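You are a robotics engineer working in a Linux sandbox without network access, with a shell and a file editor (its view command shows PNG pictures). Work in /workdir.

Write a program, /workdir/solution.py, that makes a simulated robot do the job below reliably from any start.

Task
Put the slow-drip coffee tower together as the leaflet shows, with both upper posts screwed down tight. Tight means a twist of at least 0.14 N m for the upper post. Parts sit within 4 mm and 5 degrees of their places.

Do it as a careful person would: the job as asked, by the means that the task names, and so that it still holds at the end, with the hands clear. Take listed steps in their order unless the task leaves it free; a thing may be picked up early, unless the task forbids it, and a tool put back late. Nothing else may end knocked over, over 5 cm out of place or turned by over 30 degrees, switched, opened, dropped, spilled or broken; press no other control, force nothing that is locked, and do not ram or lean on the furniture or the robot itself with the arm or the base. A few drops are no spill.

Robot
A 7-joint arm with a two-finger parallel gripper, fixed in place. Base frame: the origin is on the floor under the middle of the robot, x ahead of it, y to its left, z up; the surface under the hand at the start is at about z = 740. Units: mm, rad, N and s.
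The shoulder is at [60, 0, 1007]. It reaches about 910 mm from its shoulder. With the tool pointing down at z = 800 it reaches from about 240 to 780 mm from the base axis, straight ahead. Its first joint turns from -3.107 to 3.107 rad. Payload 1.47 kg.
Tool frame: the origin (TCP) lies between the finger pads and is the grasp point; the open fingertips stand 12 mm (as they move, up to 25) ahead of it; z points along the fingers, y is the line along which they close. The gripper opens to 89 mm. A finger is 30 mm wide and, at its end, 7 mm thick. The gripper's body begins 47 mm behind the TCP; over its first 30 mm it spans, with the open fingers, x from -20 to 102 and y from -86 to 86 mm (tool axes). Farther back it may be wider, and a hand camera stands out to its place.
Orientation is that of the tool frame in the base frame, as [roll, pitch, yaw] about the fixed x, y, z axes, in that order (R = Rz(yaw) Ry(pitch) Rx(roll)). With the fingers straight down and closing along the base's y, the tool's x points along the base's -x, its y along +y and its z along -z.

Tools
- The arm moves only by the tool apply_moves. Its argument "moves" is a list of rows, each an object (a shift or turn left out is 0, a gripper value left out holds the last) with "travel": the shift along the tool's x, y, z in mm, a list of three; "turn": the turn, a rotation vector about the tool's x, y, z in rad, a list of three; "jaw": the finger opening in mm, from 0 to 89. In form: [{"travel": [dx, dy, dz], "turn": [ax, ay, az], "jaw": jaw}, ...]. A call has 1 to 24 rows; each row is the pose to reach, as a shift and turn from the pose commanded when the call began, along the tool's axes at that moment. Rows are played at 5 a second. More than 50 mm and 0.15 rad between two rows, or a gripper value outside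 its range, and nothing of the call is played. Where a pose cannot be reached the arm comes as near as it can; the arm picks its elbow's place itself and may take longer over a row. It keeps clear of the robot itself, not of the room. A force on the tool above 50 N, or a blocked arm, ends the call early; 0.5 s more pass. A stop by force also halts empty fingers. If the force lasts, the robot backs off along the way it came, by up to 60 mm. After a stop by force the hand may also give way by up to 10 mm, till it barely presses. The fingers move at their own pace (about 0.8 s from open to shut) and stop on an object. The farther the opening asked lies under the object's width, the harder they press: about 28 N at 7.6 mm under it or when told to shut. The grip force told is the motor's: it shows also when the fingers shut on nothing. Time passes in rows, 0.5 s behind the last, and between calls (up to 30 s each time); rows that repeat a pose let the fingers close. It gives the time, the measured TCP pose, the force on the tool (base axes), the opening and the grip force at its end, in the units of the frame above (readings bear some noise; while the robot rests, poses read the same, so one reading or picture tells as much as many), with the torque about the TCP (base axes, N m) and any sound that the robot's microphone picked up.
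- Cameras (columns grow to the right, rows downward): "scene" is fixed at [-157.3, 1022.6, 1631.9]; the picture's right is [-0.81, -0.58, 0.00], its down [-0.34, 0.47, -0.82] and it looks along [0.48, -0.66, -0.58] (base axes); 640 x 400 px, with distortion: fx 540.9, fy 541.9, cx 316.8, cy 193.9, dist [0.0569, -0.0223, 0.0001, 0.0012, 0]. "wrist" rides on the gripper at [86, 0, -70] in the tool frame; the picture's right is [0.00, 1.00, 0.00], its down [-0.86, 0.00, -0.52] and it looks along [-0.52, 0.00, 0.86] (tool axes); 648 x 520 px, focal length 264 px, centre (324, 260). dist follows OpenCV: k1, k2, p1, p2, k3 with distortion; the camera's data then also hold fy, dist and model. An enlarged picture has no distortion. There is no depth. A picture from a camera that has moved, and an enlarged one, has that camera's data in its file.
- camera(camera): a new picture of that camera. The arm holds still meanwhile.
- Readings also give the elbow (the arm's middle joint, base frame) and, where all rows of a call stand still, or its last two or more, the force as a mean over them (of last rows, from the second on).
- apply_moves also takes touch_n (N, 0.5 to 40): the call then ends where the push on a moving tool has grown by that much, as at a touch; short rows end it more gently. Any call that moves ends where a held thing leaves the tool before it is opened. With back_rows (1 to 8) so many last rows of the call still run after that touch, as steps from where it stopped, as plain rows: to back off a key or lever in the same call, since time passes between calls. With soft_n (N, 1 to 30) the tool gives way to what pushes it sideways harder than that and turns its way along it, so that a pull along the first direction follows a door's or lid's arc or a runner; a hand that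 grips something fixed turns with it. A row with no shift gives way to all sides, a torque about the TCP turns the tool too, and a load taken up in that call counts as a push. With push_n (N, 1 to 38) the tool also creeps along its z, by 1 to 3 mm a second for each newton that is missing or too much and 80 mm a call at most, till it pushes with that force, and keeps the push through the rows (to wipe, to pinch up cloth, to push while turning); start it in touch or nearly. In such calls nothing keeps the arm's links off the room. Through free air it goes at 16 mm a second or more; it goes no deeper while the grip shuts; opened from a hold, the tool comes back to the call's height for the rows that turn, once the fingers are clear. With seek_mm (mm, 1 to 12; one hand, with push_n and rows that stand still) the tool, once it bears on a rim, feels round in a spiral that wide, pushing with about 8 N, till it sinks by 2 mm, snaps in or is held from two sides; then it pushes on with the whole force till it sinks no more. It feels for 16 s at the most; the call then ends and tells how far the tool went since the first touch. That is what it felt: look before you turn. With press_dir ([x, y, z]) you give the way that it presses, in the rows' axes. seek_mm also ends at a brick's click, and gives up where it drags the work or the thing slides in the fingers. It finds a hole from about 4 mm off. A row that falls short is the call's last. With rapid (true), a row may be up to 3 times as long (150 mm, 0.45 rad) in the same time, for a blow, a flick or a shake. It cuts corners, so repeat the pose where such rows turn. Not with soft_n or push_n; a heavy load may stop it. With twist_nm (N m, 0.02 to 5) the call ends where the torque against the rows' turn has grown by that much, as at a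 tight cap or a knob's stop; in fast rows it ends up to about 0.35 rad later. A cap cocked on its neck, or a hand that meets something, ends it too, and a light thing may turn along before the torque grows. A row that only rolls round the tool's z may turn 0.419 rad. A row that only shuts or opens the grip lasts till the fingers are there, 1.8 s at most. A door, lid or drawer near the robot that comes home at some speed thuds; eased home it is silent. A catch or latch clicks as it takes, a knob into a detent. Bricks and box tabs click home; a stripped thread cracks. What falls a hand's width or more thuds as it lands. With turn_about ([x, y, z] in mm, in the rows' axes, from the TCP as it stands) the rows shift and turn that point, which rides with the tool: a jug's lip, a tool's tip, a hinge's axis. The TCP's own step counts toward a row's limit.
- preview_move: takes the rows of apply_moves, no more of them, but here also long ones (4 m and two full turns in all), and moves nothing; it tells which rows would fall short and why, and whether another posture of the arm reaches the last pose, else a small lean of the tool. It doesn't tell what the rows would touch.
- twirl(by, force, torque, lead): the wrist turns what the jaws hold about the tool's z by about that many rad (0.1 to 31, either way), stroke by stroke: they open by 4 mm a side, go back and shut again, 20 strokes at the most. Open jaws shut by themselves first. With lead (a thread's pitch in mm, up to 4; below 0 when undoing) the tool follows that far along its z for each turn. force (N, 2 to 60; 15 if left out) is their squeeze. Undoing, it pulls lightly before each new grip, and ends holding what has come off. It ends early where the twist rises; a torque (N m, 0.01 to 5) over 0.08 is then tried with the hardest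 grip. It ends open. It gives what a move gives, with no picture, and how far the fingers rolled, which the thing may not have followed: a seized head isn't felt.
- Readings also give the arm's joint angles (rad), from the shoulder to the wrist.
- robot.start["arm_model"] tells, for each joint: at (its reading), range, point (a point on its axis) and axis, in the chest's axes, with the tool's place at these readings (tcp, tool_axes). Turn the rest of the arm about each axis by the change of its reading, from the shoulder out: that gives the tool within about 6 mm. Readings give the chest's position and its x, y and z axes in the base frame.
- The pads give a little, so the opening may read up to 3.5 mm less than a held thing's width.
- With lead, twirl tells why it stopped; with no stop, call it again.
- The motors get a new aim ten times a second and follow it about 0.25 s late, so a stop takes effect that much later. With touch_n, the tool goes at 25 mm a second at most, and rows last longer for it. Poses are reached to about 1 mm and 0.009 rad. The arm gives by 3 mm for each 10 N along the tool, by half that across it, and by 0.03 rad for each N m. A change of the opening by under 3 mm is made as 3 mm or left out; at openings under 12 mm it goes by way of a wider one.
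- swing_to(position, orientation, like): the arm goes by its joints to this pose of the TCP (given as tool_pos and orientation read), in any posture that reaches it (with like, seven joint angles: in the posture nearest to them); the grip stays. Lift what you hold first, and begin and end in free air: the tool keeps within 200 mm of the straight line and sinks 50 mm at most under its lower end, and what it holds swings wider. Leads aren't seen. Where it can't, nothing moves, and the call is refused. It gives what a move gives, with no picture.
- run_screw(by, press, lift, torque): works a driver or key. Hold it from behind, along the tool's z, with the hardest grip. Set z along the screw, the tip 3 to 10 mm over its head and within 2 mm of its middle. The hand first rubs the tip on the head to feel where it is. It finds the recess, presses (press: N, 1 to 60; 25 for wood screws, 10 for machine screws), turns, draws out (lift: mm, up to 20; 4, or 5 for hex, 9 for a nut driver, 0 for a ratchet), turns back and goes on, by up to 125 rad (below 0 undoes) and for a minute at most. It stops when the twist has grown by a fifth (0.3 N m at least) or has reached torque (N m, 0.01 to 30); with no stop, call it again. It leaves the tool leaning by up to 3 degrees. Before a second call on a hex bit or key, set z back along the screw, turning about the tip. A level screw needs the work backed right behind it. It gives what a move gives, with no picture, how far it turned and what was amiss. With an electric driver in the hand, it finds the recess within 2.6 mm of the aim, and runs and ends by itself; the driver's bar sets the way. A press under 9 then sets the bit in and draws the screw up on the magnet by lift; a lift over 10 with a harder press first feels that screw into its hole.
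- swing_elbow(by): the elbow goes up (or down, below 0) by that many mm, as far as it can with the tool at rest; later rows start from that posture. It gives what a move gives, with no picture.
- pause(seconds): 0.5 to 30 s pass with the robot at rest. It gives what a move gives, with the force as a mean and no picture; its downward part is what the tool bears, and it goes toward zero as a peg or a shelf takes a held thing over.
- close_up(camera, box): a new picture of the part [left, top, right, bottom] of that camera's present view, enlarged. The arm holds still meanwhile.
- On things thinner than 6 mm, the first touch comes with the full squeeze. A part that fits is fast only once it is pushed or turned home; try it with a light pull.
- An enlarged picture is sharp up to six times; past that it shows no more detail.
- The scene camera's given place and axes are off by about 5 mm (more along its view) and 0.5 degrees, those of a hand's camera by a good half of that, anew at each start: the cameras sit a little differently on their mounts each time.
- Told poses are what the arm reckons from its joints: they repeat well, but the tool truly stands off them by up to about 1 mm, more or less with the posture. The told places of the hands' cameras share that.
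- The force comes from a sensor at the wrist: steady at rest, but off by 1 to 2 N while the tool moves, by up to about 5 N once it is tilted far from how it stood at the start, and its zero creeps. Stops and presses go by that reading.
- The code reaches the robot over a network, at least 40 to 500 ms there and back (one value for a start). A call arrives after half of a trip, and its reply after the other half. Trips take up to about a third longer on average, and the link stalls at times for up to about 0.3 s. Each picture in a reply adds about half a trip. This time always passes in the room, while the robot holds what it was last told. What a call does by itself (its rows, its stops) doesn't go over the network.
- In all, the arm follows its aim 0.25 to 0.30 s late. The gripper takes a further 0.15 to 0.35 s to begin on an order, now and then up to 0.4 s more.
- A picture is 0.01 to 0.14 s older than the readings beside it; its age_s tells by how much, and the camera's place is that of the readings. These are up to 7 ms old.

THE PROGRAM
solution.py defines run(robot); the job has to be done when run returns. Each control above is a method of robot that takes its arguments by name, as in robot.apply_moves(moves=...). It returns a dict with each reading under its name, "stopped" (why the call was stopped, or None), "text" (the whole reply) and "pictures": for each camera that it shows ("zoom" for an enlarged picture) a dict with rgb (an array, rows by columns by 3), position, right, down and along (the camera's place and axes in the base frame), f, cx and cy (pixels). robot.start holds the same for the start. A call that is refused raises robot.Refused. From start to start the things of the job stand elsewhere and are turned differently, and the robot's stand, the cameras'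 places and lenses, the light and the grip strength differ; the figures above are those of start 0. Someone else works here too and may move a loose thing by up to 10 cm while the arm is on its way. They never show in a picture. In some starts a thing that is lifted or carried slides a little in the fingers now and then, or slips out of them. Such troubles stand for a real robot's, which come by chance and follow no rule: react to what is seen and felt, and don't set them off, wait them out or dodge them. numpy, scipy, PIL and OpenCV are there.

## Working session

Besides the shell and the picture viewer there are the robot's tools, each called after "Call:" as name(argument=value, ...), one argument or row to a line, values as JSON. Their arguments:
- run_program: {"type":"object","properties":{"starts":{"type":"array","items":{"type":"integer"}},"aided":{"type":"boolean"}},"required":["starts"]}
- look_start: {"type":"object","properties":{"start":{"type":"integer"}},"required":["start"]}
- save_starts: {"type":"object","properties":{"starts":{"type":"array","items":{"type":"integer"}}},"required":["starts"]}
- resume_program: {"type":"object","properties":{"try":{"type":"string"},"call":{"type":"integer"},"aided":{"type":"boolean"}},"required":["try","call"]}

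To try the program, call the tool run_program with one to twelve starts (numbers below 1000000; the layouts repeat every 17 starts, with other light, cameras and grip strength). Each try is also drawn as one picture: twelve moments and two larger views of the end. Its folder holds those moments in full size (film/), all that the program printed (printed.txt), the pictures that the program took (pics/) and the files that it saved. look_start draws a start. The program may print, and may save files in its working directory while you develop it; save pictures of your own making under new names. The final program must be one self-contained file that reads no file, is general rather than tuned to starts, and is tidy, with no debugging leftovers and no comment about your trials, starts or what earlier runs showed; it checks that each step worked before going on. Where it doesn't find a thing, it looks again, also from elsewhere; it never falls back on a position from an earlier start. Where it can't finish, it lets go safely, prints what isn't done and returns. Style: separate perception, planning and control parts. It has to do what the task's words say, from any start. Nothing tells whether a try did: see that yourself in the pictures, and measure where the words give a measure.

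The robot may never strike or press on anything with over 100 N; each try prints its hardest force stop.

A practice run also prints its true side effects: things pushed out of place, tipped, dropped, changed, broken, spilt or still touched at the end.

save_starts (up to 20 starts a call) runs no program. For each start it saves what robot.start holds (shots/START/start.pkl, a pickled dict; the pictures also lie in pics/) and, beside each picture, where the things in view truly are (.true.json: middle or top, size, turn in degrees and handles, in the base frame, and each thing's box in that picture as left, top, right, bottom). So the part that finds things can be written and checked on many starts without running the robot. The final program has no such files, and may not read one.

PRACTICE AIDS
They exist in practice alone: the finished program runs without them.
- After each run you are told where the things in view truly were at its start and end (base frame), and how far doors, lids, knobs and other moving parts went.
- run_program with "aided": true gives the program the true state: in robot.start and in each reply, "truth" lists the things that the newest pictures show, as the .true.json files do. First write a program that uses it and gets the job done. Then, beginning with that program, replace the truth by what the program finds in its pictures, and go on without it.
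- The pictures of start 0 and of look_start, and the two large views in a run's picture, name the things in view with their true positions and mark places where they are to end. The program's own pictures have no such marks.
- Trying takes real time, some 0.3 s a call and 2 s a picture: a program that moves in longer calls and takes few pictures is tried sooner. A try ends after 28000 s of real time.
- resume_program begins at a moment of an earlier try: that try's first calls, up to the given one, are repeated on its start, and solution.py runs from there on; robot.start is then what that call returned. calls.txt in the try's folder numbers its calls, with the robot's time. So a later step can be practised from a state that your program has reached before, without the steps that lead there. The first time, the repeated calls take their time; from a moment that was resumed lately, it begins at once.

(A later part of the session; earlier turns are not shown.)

Call:
run_program(
  starts=[248,249,250,251,252,253,254,255,256,257,258,259],
)

```text
start 248: the program ran to its end; ended at 2066 s after 905 calls; force stops 0; side effects: none; picture: runs/028_start248/film.png
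truly, at the start (base frame, mm): tower base middle [456.0, 415.0, 793.0], turned -131.0 degrees; drip server middle [200.0, 436.0, 770.0], turned 140.0 degrees; server funnel middle [109.0, 491.0, 749.0], turned 41.0 degrees; grounds cylinder middle [273.0, 627.0, 786.0], turned -45.0 degrees; drip spreader middle [57.0, 622.0, 753.0], turned 70.0 degrees; drip valve middle [284.0, 518.0, 769.0], turned -45.0 degrees; water globe middle [334.0, 567.0, 790.0], turned -45.0 degrees; globe lid middle [224.0, 578.0, 764.0], turned -45.0 degrees; post finial middle [191.0, 618.0, 762.0], turned 97.0 degrees; tower shelf middle [325.0, 679.0, 762.0], turned -45.0 degrees; drip server middle [521.0, 159.0, 772.0], turned -127.0 degrees; server funnel middle [599.0, 106.0, 759.0], turned -54.0 degrees; grounds cylinder middle [835.0, 44.0, 762.0], turned -142.0 degrees; drip spreader middle [790.0, 62.0, 753.0], turned 110.0 degrees; drip valve middle [469.0, 255.0, 757.0], turned -74.0 degrees; water globe middle [661.0, 175.0, 777.0], turned -152.0 degrees
truly, at the end (base frame, mm): tower base middle [456.0, 415.0, 793.0], turned -131.0 degrees; drip server middle [428.0, 382.0, 774.0], turned 145.0 degrees; server funnel middle [487.0, 450.0, 799.0], turned 27.0 degrees; grounds cylinder middle [429.0, 382.0, 851.0], turned -88.0 degrees; drip spreader middle [429.0, 381.0, 886.0], turned 32.0 degrees; drip valve middle [487.0, 450.0, 927.0], turned -69.0 degrees; water globe middle [428.0, 382.0, 966.0], turned -26.0 degrees; globe lid middle [428.0, 382.0, 1007.0], turned -76.0 degrees; post finial middle [386.0, 333.0, 938.0], turned 74.0 degrees; tower shelf middle [457.0, 416.0, 829.0], turned -131.0 degrees; drip server middle [487.0, 450.0, 774.0], turned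 -127.0 degrees; server funnel middle [428.0, 382.0, 799.0], turned -27.0 degrees; grounds cylinder middle [487.0, 450.0, 851.0], turned 162.0 degrees; drip spreader middle [487.0, 450.0, 886.0], turned 147.0 degrees; drip valve middle [428.0, 381.0, 927.0], turned -109.0 degrees; water globe middle [488.0, 451.0, 966.0], turned -56.0 degrees
Trouble: a globe does not sit right.
The tower is complete.

start 249: the program ran to its end; ended at 1500 s after 693 calls; force stops 0; side effects: none; picture: runs/028_start249/film.png
truly, at the start (base frame, mm): tower base middle [470.0, 111.0, 793.0], turned -94.0 degrees; drip server middle [347.0, 315.0, 772.0], turned -90.0 degrees; server funnel middle [280.0, 438.0, 749.0], turned -72.0 degrees; grounds cylinder middle [487.0, 400.0, 786.0], turned -90.0 degrees; drip spreader middle [442.0, 548.0, 753.0], turned 100.0 degrees; drip valve middle [364.0, 372.0, 767.0], turned 92.0 degrees; water globe middle [487.0, 315.0, 790.0], turned -90.0 degrees; globe lid middle [417.0, 400.0, 764.0], turned -90.0 degrees; post finial middle [372.0, 505.0, 762.0], turned -107.0 degrees; tower shelf middle [560.0, 400.0, 762.0], turned -90.0 degrees; drip server middle [347.0, -115.0, 772.0], turned -90.0 degrees; server funnel middle [458.0, -371.0, 749.0], turned 161.0 degrees; grounds cylinder middle [516.0, -139.0, 774.0], turned 3.0 degrees; drip spreader middle [389.0, -271.0, 763.0], turned 68.0 degrees; drip valve middle [497.0, -91.0, 767.0], turned -24.0 degrees; water globe middle [358.0, -18.0, 774.0], turned -61.0 degrees
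truly, at the end (base frame, mm): tower base middle [471.0, 111.0, 793.0], turned -94.0 degrees; drip server middle [474.0, 156.0, 774.0], turned -90.0 degrees; server funnel middle [469.0, 66.0, 799.0], turned -51.0 degrees; grounds cylinder middle [475.0, 157.0, 851.0], turned -78.0 degrees; drip spreader middle [474.0, 157.0, 886.0], turned 97.0 degrees; drip valve middle [475.0, 155.0, 927.0], turned 74.0 degrees; water globe middle [475.0, 155.0, 966.0], turned -122.0 degrees; globe lid middle [476.0, 156.0, 1007.0], turned -108.0 degrees; post finial middle [479.0, 219.0, 938.0], turned -121.0 degrees; tower shelf middle [471.0, 111.0, 829.0], turned -94.0 degrees; drip server middle [469.0, 66.0, 774.0], turned 0.0 degrees; server funnel middle [474.0, 156.0, 799.0], turned 77.0 degrees; grounds cylinder middle [469.0, 66.0, 851.0], turned -79.0 degrees; drip spreader middle [470.0, 66.0, 886.0], turned 124.0 degrees; drip valve middle [469.0, 66.0, 927.0], turned 1.0 degrees; water globe middle [470.0, 66.0, 966.0], turned -35.0 degrees
The tower is complete.

start 250: the program ran to its end; ended at 1390 s after 696 calls; force stops 0; side effects: none; picture: runs/028_start250/film.png
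truly, at the start (base frame, mm): tower base middle [487.0, -19.0, 793.0], turned 21.0 degrees; drip server middle [331.0, 403.0, 762.0], turned -56.0 degrees; server funnel middle [358.0, 276.0, 757.0], turned 169.0 degrees; grounds cylinder middle [542.0, 282.0, 786.0], turned -92.0 degrees; drip spreader middle [489.0, 373.0, 763.0], turned -76.0 degrees; drip valve middle [345.0, 204.0, 757.0], turned -122.0 degrees; water globe middle [504.0, 206.0, 784.0], turned 90.0 degrees; globe lid middle [472.0, 284.0, 764.0], turned -92.0 degrees; post finial middle [398.0, 484.0, 752.0], turned 101.0 degrees; tower shelf middle [615.0, 280.0, 762.0], turned -92.0 degrees; drip server middle [395.0, -154.0, 768.0], turned -106.0 degrees; server funnel middle [397.0, -374.0, 759.0], turned -1.0 degrees; grounds cylinder middle [537.0, -300.0, 786.0], turned -90.0 degrees; drip spreader middle [431.0, -470.0, 753.0], turned 119.0 degrees; drip valve middle [509.0, -152.0, 757.0], turned -145.0 degrees; water globe middle [537.0, -215.0, 790.0], turned -90.0 degrees
truly, at the end (base frame, mm): tower base middle [487.0, -19.0, 793.0], turned 21.0 degrees; drip server middle [529.0, -2.0, 774.0], turned -125.0 degrees; server funnel middle [445.0, -35.0, 799.0], turned 165.0 degrees; grounds cylinder middle [529.0, -2.0, 851.0], turned -122.0 degrees; drip spreader middle [446.0, -35.0, 886.0], turned -124.0 degrees; drip valve middle [529.0, -3.0, 927.0], turned -154.0 degrees; water globe middle [529.0, -3.0, 966.0], turned 85.0 degrees; globe lid middle [445.0, -36.0, 1007.0], turned -121.0 degrees; post finial middle [587.0, 21.0, 938.0], turned -170.0 degrees; tower shelf middle [487.0, -19.0, 922.0], turned -159.0 degrees; drip server middle [445.0, -35.0, 774.0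], turned -15.0 degrees; server funnel middle [530.0, -2.0, 799.0], turned 39.0 degrees; grounds cylinder middle [445.0, -35.0, 851.0], turned -33.0 degrees; drip spreader middle [528.0, -2.0, 886.0], turned 58.0 degrees; drip valve middle [445.0, -35.0, 927.0], turned -102.0 degrees; water globe middle [445.0, -36.0, 966.0], turned -72.0 degrees
The tower is complete.

start 251: the program ran to its end; ended at 2347 s after 1099 calls; force stops 0; side effects: none; picture: runs/028_start251/film.png
truly, at the start (base frame, mm): tower base middle [385.0, 467.0, 793.0], turned -40.0 degrees; drip server middle [-79.0, 609.0, 762.0], turned -136.0 degrees; server funnel middle [104.0, 588.0, 759.0], turned -150.0 degrees; grounds cylinder middle [167.0, 663.0, 786.0], turned -45.0 degrees; drip spreader middle [6.0, 699.0, 759.0], turned 153.0 degrees; drip valve middle [178.0, 553.0, 769.0], turned -45.0 degrees; water globe middle [227.0, 603.0, 790.0], turned -45.0 degrees; globe lid middle [101.0, 460.0, 759.0], turned 131.0 degrees; post finial middle [60.0, 798.0, 752.0], turned 94.0 degrees; tower shelf middle [219.0, 714.0, 762.0], turned -45.0 degrees; drip server middle [411.0, 198.0, 772.0], turned 35.0 degrees; server funnel middle [493.0, 139.0, 759.0], turned -45.0 degrees; grounds cylinder middle [631.0, 50.0, 774.0], turned -88.0 degrees; drip spreader middle [553.0, 79.0, 763.0], turned -45.0 degrees; drip valve middle [379.0, 267.0, 757.0], turned 137.0 degrees; water globe middle [532.0, 299.0, 790.0], turned -45.0 degrees
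truly, at the end (base frame, mm): tower base middle [386.0, 468.0, 793.0], turned -41.0 degrees; drip server middle [352.0, 498.0, 774.0], turned -145.0 degrees; server funnel middle [352.0, 498.0, 799.0], turned -170.0 degrees; grounds cylinder middle [421.0, 439.0, 851.0], turned -6.0 degrees; drip spreader middle [355.0, 498.0, 886.0], turned 78.0 degrees; drip valve middle [178.0, 553.0, 769.0], turned -45.0 degrees; water globe middle [168.0, 663.0, 790.0], turned -61.0 degrees; globe lid middle [101.0, 460.0, 759.0], turned 130.0 degrees; post finial middle [60.0, 798.0, 752.0], turned 94.0 degrees; tower shelf middle [386.0, 468.0, 829.0], turned -41.0 degrees; drip server middle [421.0, 439.0, 774.0], turned 132.0 degrees; server funnel middle [421.0, 438.0, 799.0], turned 19.0 degrees; grounds cylinder middle [353.0, 498.0, 851.0], turned 6.0 degrees; drip spreader middle [421.0, 438.0, 886.0], turned -12.0 degrees; drip valve middle [379.0, 267.0, 757.0], turned 137.0 degrees; water globe middle [532.0, 299.0, 790.0], turned -45.0 degrees
Trouble: a move was stopped (stopped in row 6: the held thing left the tool; the commanded pose is now the measured one).
Trouble: a shelf is not where it was.
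Trouble: a shelf is not where it was.
Trouble: no funnel can be reached.
Trouble: no funnel can be reached.
Trouble: no funnel can be reached.
Trouble: no funnel can be reached.
Trouble: no funnel can be reached.
Trouble: no funnel can be reached.
Trouble: no funnel can be reached.
Trouble: no funnel can be reached.
Trouble: no funnel can be reached.
Not done: funnel, shelf, valve, valve, finial, finial, globe, globe, lid, lid

start 252: the program ran to its end; ended at 1444 s after 693 calls; force stops 0; side effects: none; picture: runs/028_start252/film.png
truly, at the start (base frame, mm): tower base middle [481.0, -17.0, 793.0], turned -149.0 degrees; drip server middle [298.0, 208.0, 769.0], turned -80.0 degrees; server funnel middle [347.0, 300.0, 759.0], turned -90.0 degrees; grounds cylinder middle [487.0, 300.0, 786.0], turned -90.0 degrees; drip spreader middle [505.0, 468.0, 753.0], turned -118.0 degrees; drip valve middle [294.0, 357.0, 757.0], turned 159.0 degrees; water globe middle [487.0, 215.0, 790.0], turned -90.0 degrees; globe lid middle [417.0, 300.0, 764.0], turned -90.0 degrees; post finial middle [364.0, 458.0, 752.0], turned 136.0 degrees; tower shelf middle [560.0, 300.0, 762.0], turned -90.0 degrees; drip server middle [335.0, -194.0, 772.0], turned 125.0 degrees; server funnel middle [347.0, -300.0, 759.0], turned -90.0 degrees; grounds cylinder middle [481.0, -336.0, 784.0], turned 92.0 degrees; drip spreader middle [418.0, -369.0, 763.0], turned 142.0 degrees; drip valve middle [425.0, -251.0, 767.0], turned 153.0 degrees; water globe middle [445.0, -181.0, 784.0], turned -146.0 degrees
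truly, at the end (base frame, mm): tower base middle [481.0, -17.0, 793.0], turned -149.0 degrees; drip server middle [520.0, 6.0, 774.0], turned 143.0 degrees; server funnel middle [520.0, 7.0, 799.0], turned -129.0 degrees; grounds cylinder middle [520.0, 6.0, 851.0], turned -130.0 degrees; drip spreader middle [521.0, 6.0, 886.0], turned -63.0 degrees; drip valve middle [521.0, 5.0, 927.0], turned 108.0 degrees; water globe middle [521.0, 5.0, 966.0], turned -117.0 degrees; globe lid middle [444.0, -41.0, 1007.0], turned -140.0 degrees; post finial middle [574.0, 38.0, 938.0], turned 147.0 degrees; tower shelf middle [481.0, -18.0, 922.0], turned -149.0 degrees; drip server middle [443.0, -41.0, 774.0], turned 154.0 degrees; server funnel middle [443.0, -41.0, 799.0], turned -54.0 degrees; grounds cylinder middle [443.0, -40.0, 851.0], turned 148.0 degrees; drip spreader middle [443.0, -41.0, 886.0], turned 178.0 degrees; drip valve middle [443.0, -41.0, 927.0], turned -170.0 degrees; water globe middle [443.0, -41.0, 966.0], turned -123.0 degrees
Trouble: a server is not where it was.
The tower is complete.

start 253: the program ran to its end; ended at 1741 s after 785 calls; force stops 0; side effects: none; picture: runs/028_start253/film.png
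truly, at the start (base frame, mm): tower base middle [395.0, 423.0, 793.0], turned 74.0 degrees; drip server middle [116.0, 506.0, 772.0], turned 14.0 degrees; server funnel middle [-28.0, 551.0, 749.0], turned -65.0 degrees; grounds cylinder middle [184.0, 682.0, 775.0], turned -157.0 degrees; drip spreader middle [43.0, 630.0, 763.0], turned 99.0 degrees; drip valve middle [171.0, 466.0, 767.0], turned -2.0 degrees; water globe middle [274.0, 571.0, 790.0], turned -42.0 degrees; globe lid middle [164.0, 577.0, 764.0], turned -42.0 degrees; post finial middle [97.0, 715.0, 752.0], turned 101.0 degrees; tower shelf middle [261.0, 683.0, 762.0], turned -43.0 degrees; drip server middle [409.0, 189.0, 769.0], turned 130.0 degrees; server funnel middle [560.0, 125.0, 759.0], turned 128.0 degrees; grounds cylinder middle [627.0, 203.0, 786.0], turned -45.0 degrees; drip spreader middle [766.0, 106.0, 753.0], turned -24.0 degrees; drip valve middle [515.0, 309.0, 757.0], turned -168.0 degrees; water globe middle [567.0, 263.0, 790.0], turned -45.0 degrees
truly, at the end (base frame, mm): tower base middle [395.0, 423.0, 793.0], turned 74.0 degrees; drip server middle [408.0, 466.0, 774.0], turned -46.0 degrees; server funnel middle [408.0, 466.0, 799.0], turned -80.0 degrees; grounds cylinder middle [384.0, 379.0, 851.0], turned 78.0 degrees; drip spreader middle [384.0, 379.0, 886.0], turned 64.0 degrees; drip valve middle [408.0, 467.0, 927.0], turned -20.0 degrees; water globe middle [408.0, 467.0, 966.0], turned -70.0 degrees; globe lid middle [385.0, 381.0, 1007.0], turned -74.0 degrees; post finial middle [425.0, 527.0, 938.0], turned 15.0 degrees; tower shelf middle [396.0, 423.0, 829.0], turned -106.0 degrees; drip server middle [384.0, 380.0, 774.0], turned -140.0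 degrees; server funnel middle [383.0, 380.0, 799.0], turned 159.0 degrees; grounds cylinder middle [409.0, 466.0, 851.0], turned -6.0 degrees; drip spreader middle [408.0, 467.0, 886.0], turned -1.0 degrees; drip valve middle [384.0, 380.0, 927.0], turned -112.0 degrees; water globe middle [384.0, 380.0, 966.0], turned -28.0 degrees
The tower is complete.

start 254: the program ran to its end; ended at 1598 s after 809 calls; force stops 0; side effects: none; picture: runs/028_start254/film.png
truly, at the start (base frame, mm): tower base middle [418.0, 402.0, 793.0], turned -138.0 degrees; drip server middle [223.0, 425.0, 772.0], turned 96.0 degrees; server funnel middle [122.0, 472.0, 759.0], turned -125.0 degrees; grounds cylinder middle [238.0, 592.0, 786.0], turned -45.0 degrees; drip spreader middle [31.0, 587.0, 758.0], turned -15.0 degrees; drip valve middle [236.0, 512.0, 767.0], turned -140.0 degrees; water globe middle [298.0, 532.0, 790.0], turned -45.0 degrees; globe lid middle [189.0, 542.0, 764.0], turned -45.0 degrees; post finial middle [175.0, 606.0, 762.0], turned 149.0 degrees; tower shelf middle [290.0, 643.0, 762.0], turned -45.0 degrees; drip server middle [462.0, 109.0, 769.0], turned -180.0 degrees; server funnel middle [637.0, 60.0, 759.0], turned -71.0 degrees; grounds cylinder middle [602.0, 136.0, 784.0], turned 127.0 degrees; drip spreader middle [752.0, 59.0, 760.0], turned 89.0 degrees; drip valve middle [454.0, 216.0, 757.0], turned -179.0 degrees; water globe middle [608.0, 232.0, 790.0], turned -45.0 degrees
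truly, at the end (base frame, mm): tower base middle [417.0, 398.0, 793.0], turned -139.0 degrees; drip server middle [383.0, 369.0, 774.0], turned 66.0 degrees; server funnel middle [384.0, 370.0, 799.0], turned -172.0 degrees; grounds cylinder middle [384.0, 369.0, 851.0], turned -89.0 degrees; drip spreader middle [385.0, 370.0, 886.0], turned 72.0 degrees; drip valve middle [451.0, 429.0, 927.0], turned -155.0 degrees; water globe middle [384.0, 369.0, 966.0], turned -60.0 degrees; globe lid middle [385.0, 369.0, 1007.0], turned -81.0 degrees; post finial middle [335.0, 327.0, 938.0], turned 113.0 degrees; tower shelf middle [417.0, 398.0, 829.0], turned -139.0 degrees; drip server middle [451.0, 428.0, 774.0], turned -139.0 degrees; server funnel middle [450.0, 427.0, 799.0], turned -6.0 degrees; grounds cylinder middle [452.0, 428.0, 851.0], turned 127.0 degrees; drip spreader middle [453.0, 428.0, 886.0], turned -163.0 degrees; drip valve middle [384.0, 369.0, 927.0], turned -156.0 degrees; water globe middle [451.0, 429.0, 966.0], turned -32.0 degrees
Trouble: a post does not sit right.
Trouble: a finial is not where it was.
The tower is complete.

start 255: the program ran to its end; ended at 1815 s after 726 calls; force stops 0; side effects: none; picture: runs/028_start255/film.png
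truly, at the start (base frame, mm): tower base middle [522.0, 74.0, 793.0], turned -152.0 degrees; drip server middle [369.0, 248.0, 772.0], turned 34.0 degrees; server funnel middle [365.0, 435.0, 759.0], turned -154.0 degrees; grounds cylinder middle [537.0, 350.0, 786.0], turned -90.0 degrees; drip spreader middle [518.0, 515.0, 753.0], turned -4.0 degrees; drip valve middle [444.0, 293.0, 767.0], turned 88.0 degrees; water globe middle [537.0, 265.0, 790.0], turned -90.0 degrees; globe lid middle [467.0, 350.0, 764.0], turned -90.0 degrees; post finial middle [416.0, 524.0, 752.0], turned 2.0 degrees; tower shelf middle [610.0, 350.0, 762.0], turned -90.0 degrees; drip server middle [370.0, -129.0, 772.0], turned 178.0 degrees; server funnel middle [396.0, -221.0, 759.0], turned 73.0 degrees; grounds cylinder middle [497.0, -412.0, 774.0], turned -32.0 degrees; drip spreader middle [414.0, -403.0, 753.0], turned -67.0 degrees; drip valve middle [428.0, -83.0, 757.0], turned -33.0 degrees; water globe middle [499.0, -94.0, 766.0], turned 63.0 degrees
truly, at the end (base frame, mm): tower base middle [523.0, 74.0, 793.0], turned -152.0 degrees; drip server middle [563.0, 95.0, 774.0], turned -12.0 degrees; server funnel middle [562.0, 95.0, 799.0], turned 151.0 degrees; grounds cylinder middle [484.0, 52.0, 851.0], turned -127.0 degrees; drip spreader middle [565.0, 95.0, 886.0], turned -10.0 degrees; drip valve middle [563.0, 95.0, 927.0], turned 71.0 degrees; water globe middle [563.0, 95.0, 966.0], turned -117.0 degrees; globe lid middle [484.0, 54.0, 1007.0], turned -129.0 degrees; post finial middle [618.0, 125.0, 938.0], turned 84.0 degrees; tower shelf middle [523.0, 74.0, 829.0], turned -152.0 degrees; drip server middle [483.0, 54.0, 774.0], turned -152.0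 degrees; server funnel middle [483.0, 53.0, 799.0], turned 107.0 degrees; grounds cylinder middle [564.0, 94.0, 851.0], turned 7.0 degrees; drip spreader middle [484.0, 53.0, 886.0], turned -29.0 degrees; drip valve middle [483.0, 53.0, 927.0], turned -20.0 degrees; water globe middle [484.0, 54.0, 966.0], turned -59.0 degrees
Trouble: a move was stopped (stopped in row 3: the held thing left the tool; the commanded pose is now the measured one).
Trouble: a move was stopped (stopped in row 7: the held thing left the tool; the commanded pose is now the measured one).
The tower is complete.

start 256: the program ran to its end; ended at 1589 s after 767 calls; force stops 0; side effects: none; picture: runs/028_start256/film.png
truly, at the start (base frame, mm): tower base middle [411.0, 456.0, 793.0], turned 42.0 degrees; drip server middle [52.0, 479.0, 762.0], turned -136.0 degrees; server funnel middle [-83.0, 655.0, 749.0], turned 11.0 degrees; grounds cylinder middle [167.0, 663.0, 786.0], turned -45.0 degrees; drip spreader middle [34.0, 590.0, 763.0], turned -3.0 degrees; drip valve middle [143.0, 554.0, 767.0], turned -89.0 degrees; water globe middle [227.0, 603.0, 790.0], turned -45.0 degrees; globe lid middle [-49.0, 576.0, 754.0], turned 124.0 degrees; tower shelf middle [219.0, 714.0, 762.0], turned -45.0 degrees; drip server middle [433.0, 200.0, 772.0], turned -45.0 degrees; server funnel middle [493.0, 139.0, 759.0], turned -45.0 degrees; grounds cylinder middle [626.0, 39.0, 774.0], turned -77.0 degrees; drip spreader middle [577.0, 94.0, 763.0], turned -128.0 degrees; drip valve middle [402.0, 251.0, 757.0], turned -153.0 degrees; water globe middle [532.0, 299.0, 790.0], turned -45.0 degrees; globe lid middle [576.0, 200.0, 764.0], turned -9.0 degrees
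truly, at the end (base frame, mm): tower base middle [411.0, 456.0, 793.0], turned 42.0 degrees; drip server middle [444.0, 486.0, 774.0], turned -146.0 degrees; server funnel middle [444.0, 485.0, 799.0], turned -93.0 degrees; grounds cylinder middle [379.0, 427.0, 851.0], turned -86.0 degrees; drip spreader middle [379.0, 427.0, 886.0], turned -45.0 degrees; drip valve middle [446.0, 486.0, 927.0], turned -111.0 degrees; water globe middle [446.0, 486.0, 966.0], turned -73.0 degrees; globe lid middle [446.0, 486.0, 1007.0], turned 98.0 degrees; post finial middle [491.0, 528.0, 938.0], turned 5.0 degrees; tower shelf middle [412.0, 456.0, 922.0], turned -138.0 degrees; drip server middle [378.0, 426.0, 774.0], turned -75.0 degrees; server funnel middle [377.0, 426.0, 799.0], turned 0.0 degrees; grounds cylinder middle [445.0, 487.0, 851.0], turned 3.0 degrees; drip spreader middle [446.0, 487.0, 886.0], turned -91.0 degrees; drip valve middle [378.0, 425.0, 927.0], turned -123.0 degrees; water globe middle [379.0, 426.0, 966.0], turned -14.0 degrees
The tower is complete.

start 257: the program ran to its end; ended at 3255 s after 1358 calls; force stops 0; side effects: none; picture: runs/028_start257/film.png
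truly, at the start (base frame, mm): tower base middle [607.0, 177.0, 793.0], turned -27.0 degrees; drip server middle [490.0, 377.0, 772.0], turned -76.0 degrees; server funnel middle [475.0, 461.0, 759.0], turned -157.0 degrees; grounds cylinder middle [637.0, 450.0, 786.0], turned -90.0 degrees; drip spreader middle [594.0, 634.0, 753.0], turned -81.0 degrees; drip valve middle [567.0, 413.0, 767.0], turned -75.0 degrees; water globe middle [637.0, 365.0, 790.0], turned -90.0 degrees; globe lid middle [443.0, 574.0, 755.0], turned 1.0 degrees; post finial middle [554.0, 490.0, 762.0], turned 22.0 degrees; tower shelf middle [710.0, 450.0, 762.0], turned -90.0 degrees; drip server middle [497.0, -65.0, 772.0], turned -90.0 degrees; server funnel middle [497.0, -150.0, 759.0], turned -90.0 degrees; grounds cylinder middle [637.0, -150.0, 786.0], turned -90.0 degrees; drip spreader middle [497.0, -235.0, 763.0], turned -90.0 degrees; drip valve middle [624.0, -87.0, 767.0], turned -81.0 degrees; water globe middle [623.0, 28.0, 774.0], turned 174.0 degrees
truly, at the end (base frame, mm): tower base middle [605.0, 174.0, 793.0], turned -28.0 degrees; drip server middle [565.0, 194.0, 774.0], turned -153.0 degrees; server funnel middle [565.0, 194.0, 799.0], turned 172.0 degrees; grounds cylinder middle [645.0, 152.0, 851.0], turned -135.0 degrees; drip spreader middle [567.0, 195.0, 886.0], turned -111.0 degrees; drip valve middle [644.0, 153.0, 927.0], turned -119.0 degrees; water globe middle [565.0, 195.0, 966.0], turned -94.0 degrees; globe lid middle [566.0, 195.0, 1007.0], turned -26.0 degrees; post finial middle [510.0, 225.0, 938.0], turned 8.0 degrees; tower shelf middle [605.0, 174.0, 829.0], turned 151.0 degrees; drip server middle [644.0, 152.0, 774.0], turned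 -32.0 degrees; server funnel middle [644.0, 152.0, 799.0], turned -62.0 degrees; grounds cylinder middle [566.0, 195.0, 851.0], turned -60.0 degrees; drip spreader middle [645.0, 152.0, 886.0], turned -45.0 degrees; drip valve middle [565.0, 195.0, 927.0], turned 23.0 degrees; water globe middle [644.0, 152.0, 966.0], turned 175.0 degrees
Trouble: a base is not where it was.
Trouble: a valve is not where it was.
Trouble: a finial could not be lifted.
Trouble: no finial is to be found.
Not done: finial

start 258: the program ran to its end; ended at 2042 s after 829 calls; force stops 0; side effects: none; picture: runs/028_start258/film.png
truly, at the start (base frame, mm): tower base middle [520.0, 134.0, 793.0], turned 11.0 degrees; drip server middle [341.0, 309.0, 768.0], turned -98.0 degrees; server funnel middle [457.0, 378.0, 759.0], turned 109.0 degrees; grounds cylinder middle [537.0, 400.0, 786.0], turned -90.0 degrees; drip spreader middle [490.0, 507.0, 763.0], turned -165.0 degrees; drip valve middle [312.0, 382.0, 757.0], turned 88.0 degrees; water globe middle [537.0, 315.0, 790.0], turned -90.0 degrees; globe lid middle [335.0, 540.0, 754.0], turned -136.0 degrees; post finial middle [503.0, 574.0, 752.0], turned 102.0 degrees; tower shelf middle [610.0, 400.0, 762.0], turned -90.0 degrees; drip server middle [374.0, -60.0, 770.0], turned 154.0 degrees; server funnel middle [414.0, -373.0, 749.0], turned 156.0 degrees; grounds cylinder middle [403.0, -204.0, 784.0], turned 38.0 degrees; drip spreader middle [450.0, -285.0, 763.0], turned 41.0 degrees; drip valve middle [558.0, -12.0, 757.0], turned -70.0 degrees; water globe middle [537.0, -115.0, 790.0], turned -90.0 degrees
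truly, at the end (base frame, mm): tower base middle [520.0, 134.0, 793.0], turned 11.0 degrees; drip server middle [565.0, 142.0, 774.0], turned -87.0 degrees; server funnel middle [476.0, 125.0, 799.0], turned 156.0 degrees; grounds cylinder middle [477.0, 126.0, 851.0], turned -121.0 degrees; drip spreader middle [477.0, 126.0, 886.0], turned 164.0 degrees; drip valve middle [565.0, 142.0, 927.0], turned 55.0 degrees; water globe middle [477.0, 126.0, 966.0], turned -106.0 degrees; globe lid middle [565.0, 141.0, 1007.0], turned -167.0 degrees; post finial middle [415.0, 114.0, 938.0], turned -151.0 degrees; tower shelf middle [521.0, 134.0, 829.0], turned -169.0 degrees; drip server middle [476.0, 125.0, 774.0], turned -97.0 degrees; server funnel middle [565.0, 142.0, 799.0], turned 91.0 degrees; grounds cylinder middle [565.0, 143.0, 851.0], turned 39.0 degrees; drip spreader middle [565.0, 143.0, 886.0], turned 26.0 degrees; drip valve middle [476.0, 126.0, 927.0], turned -69.0 degrees; water globe middle [565.0, 142.0, 966.0], turned -59.0 degrees
Trouble: a move was stopped (stopped in row 6: the held thing left the tool; the commanded pose is now the measured one).
The tower is complete.

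start 259: the program ran to its end; ended at 1727 s after 722 calls; force stops 0; side effects: none; picture: runs/028_start259/film.png
truly, at the start (base frame, mm): tower base middle [487.0, 326.0, 793.0], turned -132.0 degrees; drip server middle [136.0, 384.0, 762.0], turned -177.0 degrees; server funnel middle [65.0, 463.0, 749.0], turned 163.0 degrees; grounds cylinder middle [244.0, 585.0, 786.0], turned -47.0 degrees; drip spreader middle [59.0, 651.0, 753.0], turned -135.0 degrees; drip valve middle [6.0, 506.0, 757.0], turned 62.0 degrees; water globe middle [303.0, 523.0, 790.0], turned -47.0 degrees; globe lid middle [197.0, 516.0, 764.0], turned 135.0 degrees; post finial middle [96.0, 550.0, 762.0], turned 25.0 degrees; tower shelf middle [298.0, 635.0, 762.0], turned -47.0 degrees; drip server middle [470.0, 149.0, 772.0], turned 165.0 degrees; server funnel middle [595.0, 37.0, 759.0], turned -139.0 degrees; grounds cylinder middle [663.0, 168.0, 786.0], turned -45.0 degrees; drip spreader middle [763.0, 68.0, 759.0], turned 152.0 degrees; drip valve middle [587.0, 161.0, 767.0], turned 57.0 degrees; water globe middle [602.0, 228.0, 790.0], turned -45.0 degrees
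truly, at the end (base frame, mm): tower base middle [487.0, 326.0, 793.0], turned -132.0 degrees; drip server middle [517.0, 359.0, 774.0], turned 152.0 degrees; server funnel middle [518.0, 360.0, 799.0], turned 140.0 degrees; grounds cylinder middle [519.0, 360.0, 851.0], turned -114.0 degrees; drip spreader middle [519.0, 360.0, 886.0], turned -150.0 degrees; drip valve middle [520.0, 360.0, 927.0], turned 25.0 degrees; water globe middle [520.0, 360.0, 966.0], turned -69.0 degrees; globe lid middle [521.0, 360.0, 1007.0], turned 110.0 degrees; post finial middle [560.0, 407.0, 938.0], turned -22.0 degrees; tower shelf middle [488.0, 327.0, 922.0], turned -133.0 degrees; drip server middle [457.0, 294.0, 774.0], turned 179.0 degrees; server funnel middle [457.0, 293.0, 799.0], turned -23.0 degrees; grounds cylinder middle [458.0, 294.0, 851.0], turned -15.0 degrees; drip spreader middle [458.0, 294.0, 886.0], turned -173.0 degrees; drip valve middle [457.0, 293.0, 927.0], turned 58.0 degrees; water globe middle [458.0, 294.0, 966.0], turned -32.0 degrees
Trouble: a move was stopped (stopped in row 11: the held thing left the tool; the commanded pose is now the measured one).
The tower is complete.
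```

```bash
cd /workdir && cp solution.py solution_028.py && cp -r src src_028 && wc -l src/*.py && ls runs/028_start251 && ls runs/028_start251/pics | wc -l && grep -n -i "left the tool" runs/028_start251/calls.txt | cut -c1-200; tail -3 runs/028_start251/calls.txt | cut -c1-300
```

```text
   239 src/1_geometry.py
   159 src/2_kit.py
   273 src/3_vision.py
   335 src/4_scene.py
   165 src/5_workplace.py
   539 src/6_planning.py
   153 src/7_control.py
   463 src/8_job.py
  2326 total
calls.txt
film
film.png
pics
printed.txt
solution.py
590
1097 2328.4 s swing_to
1098 2328.5 s close_up
1099 2347.5 s apply_moves
```

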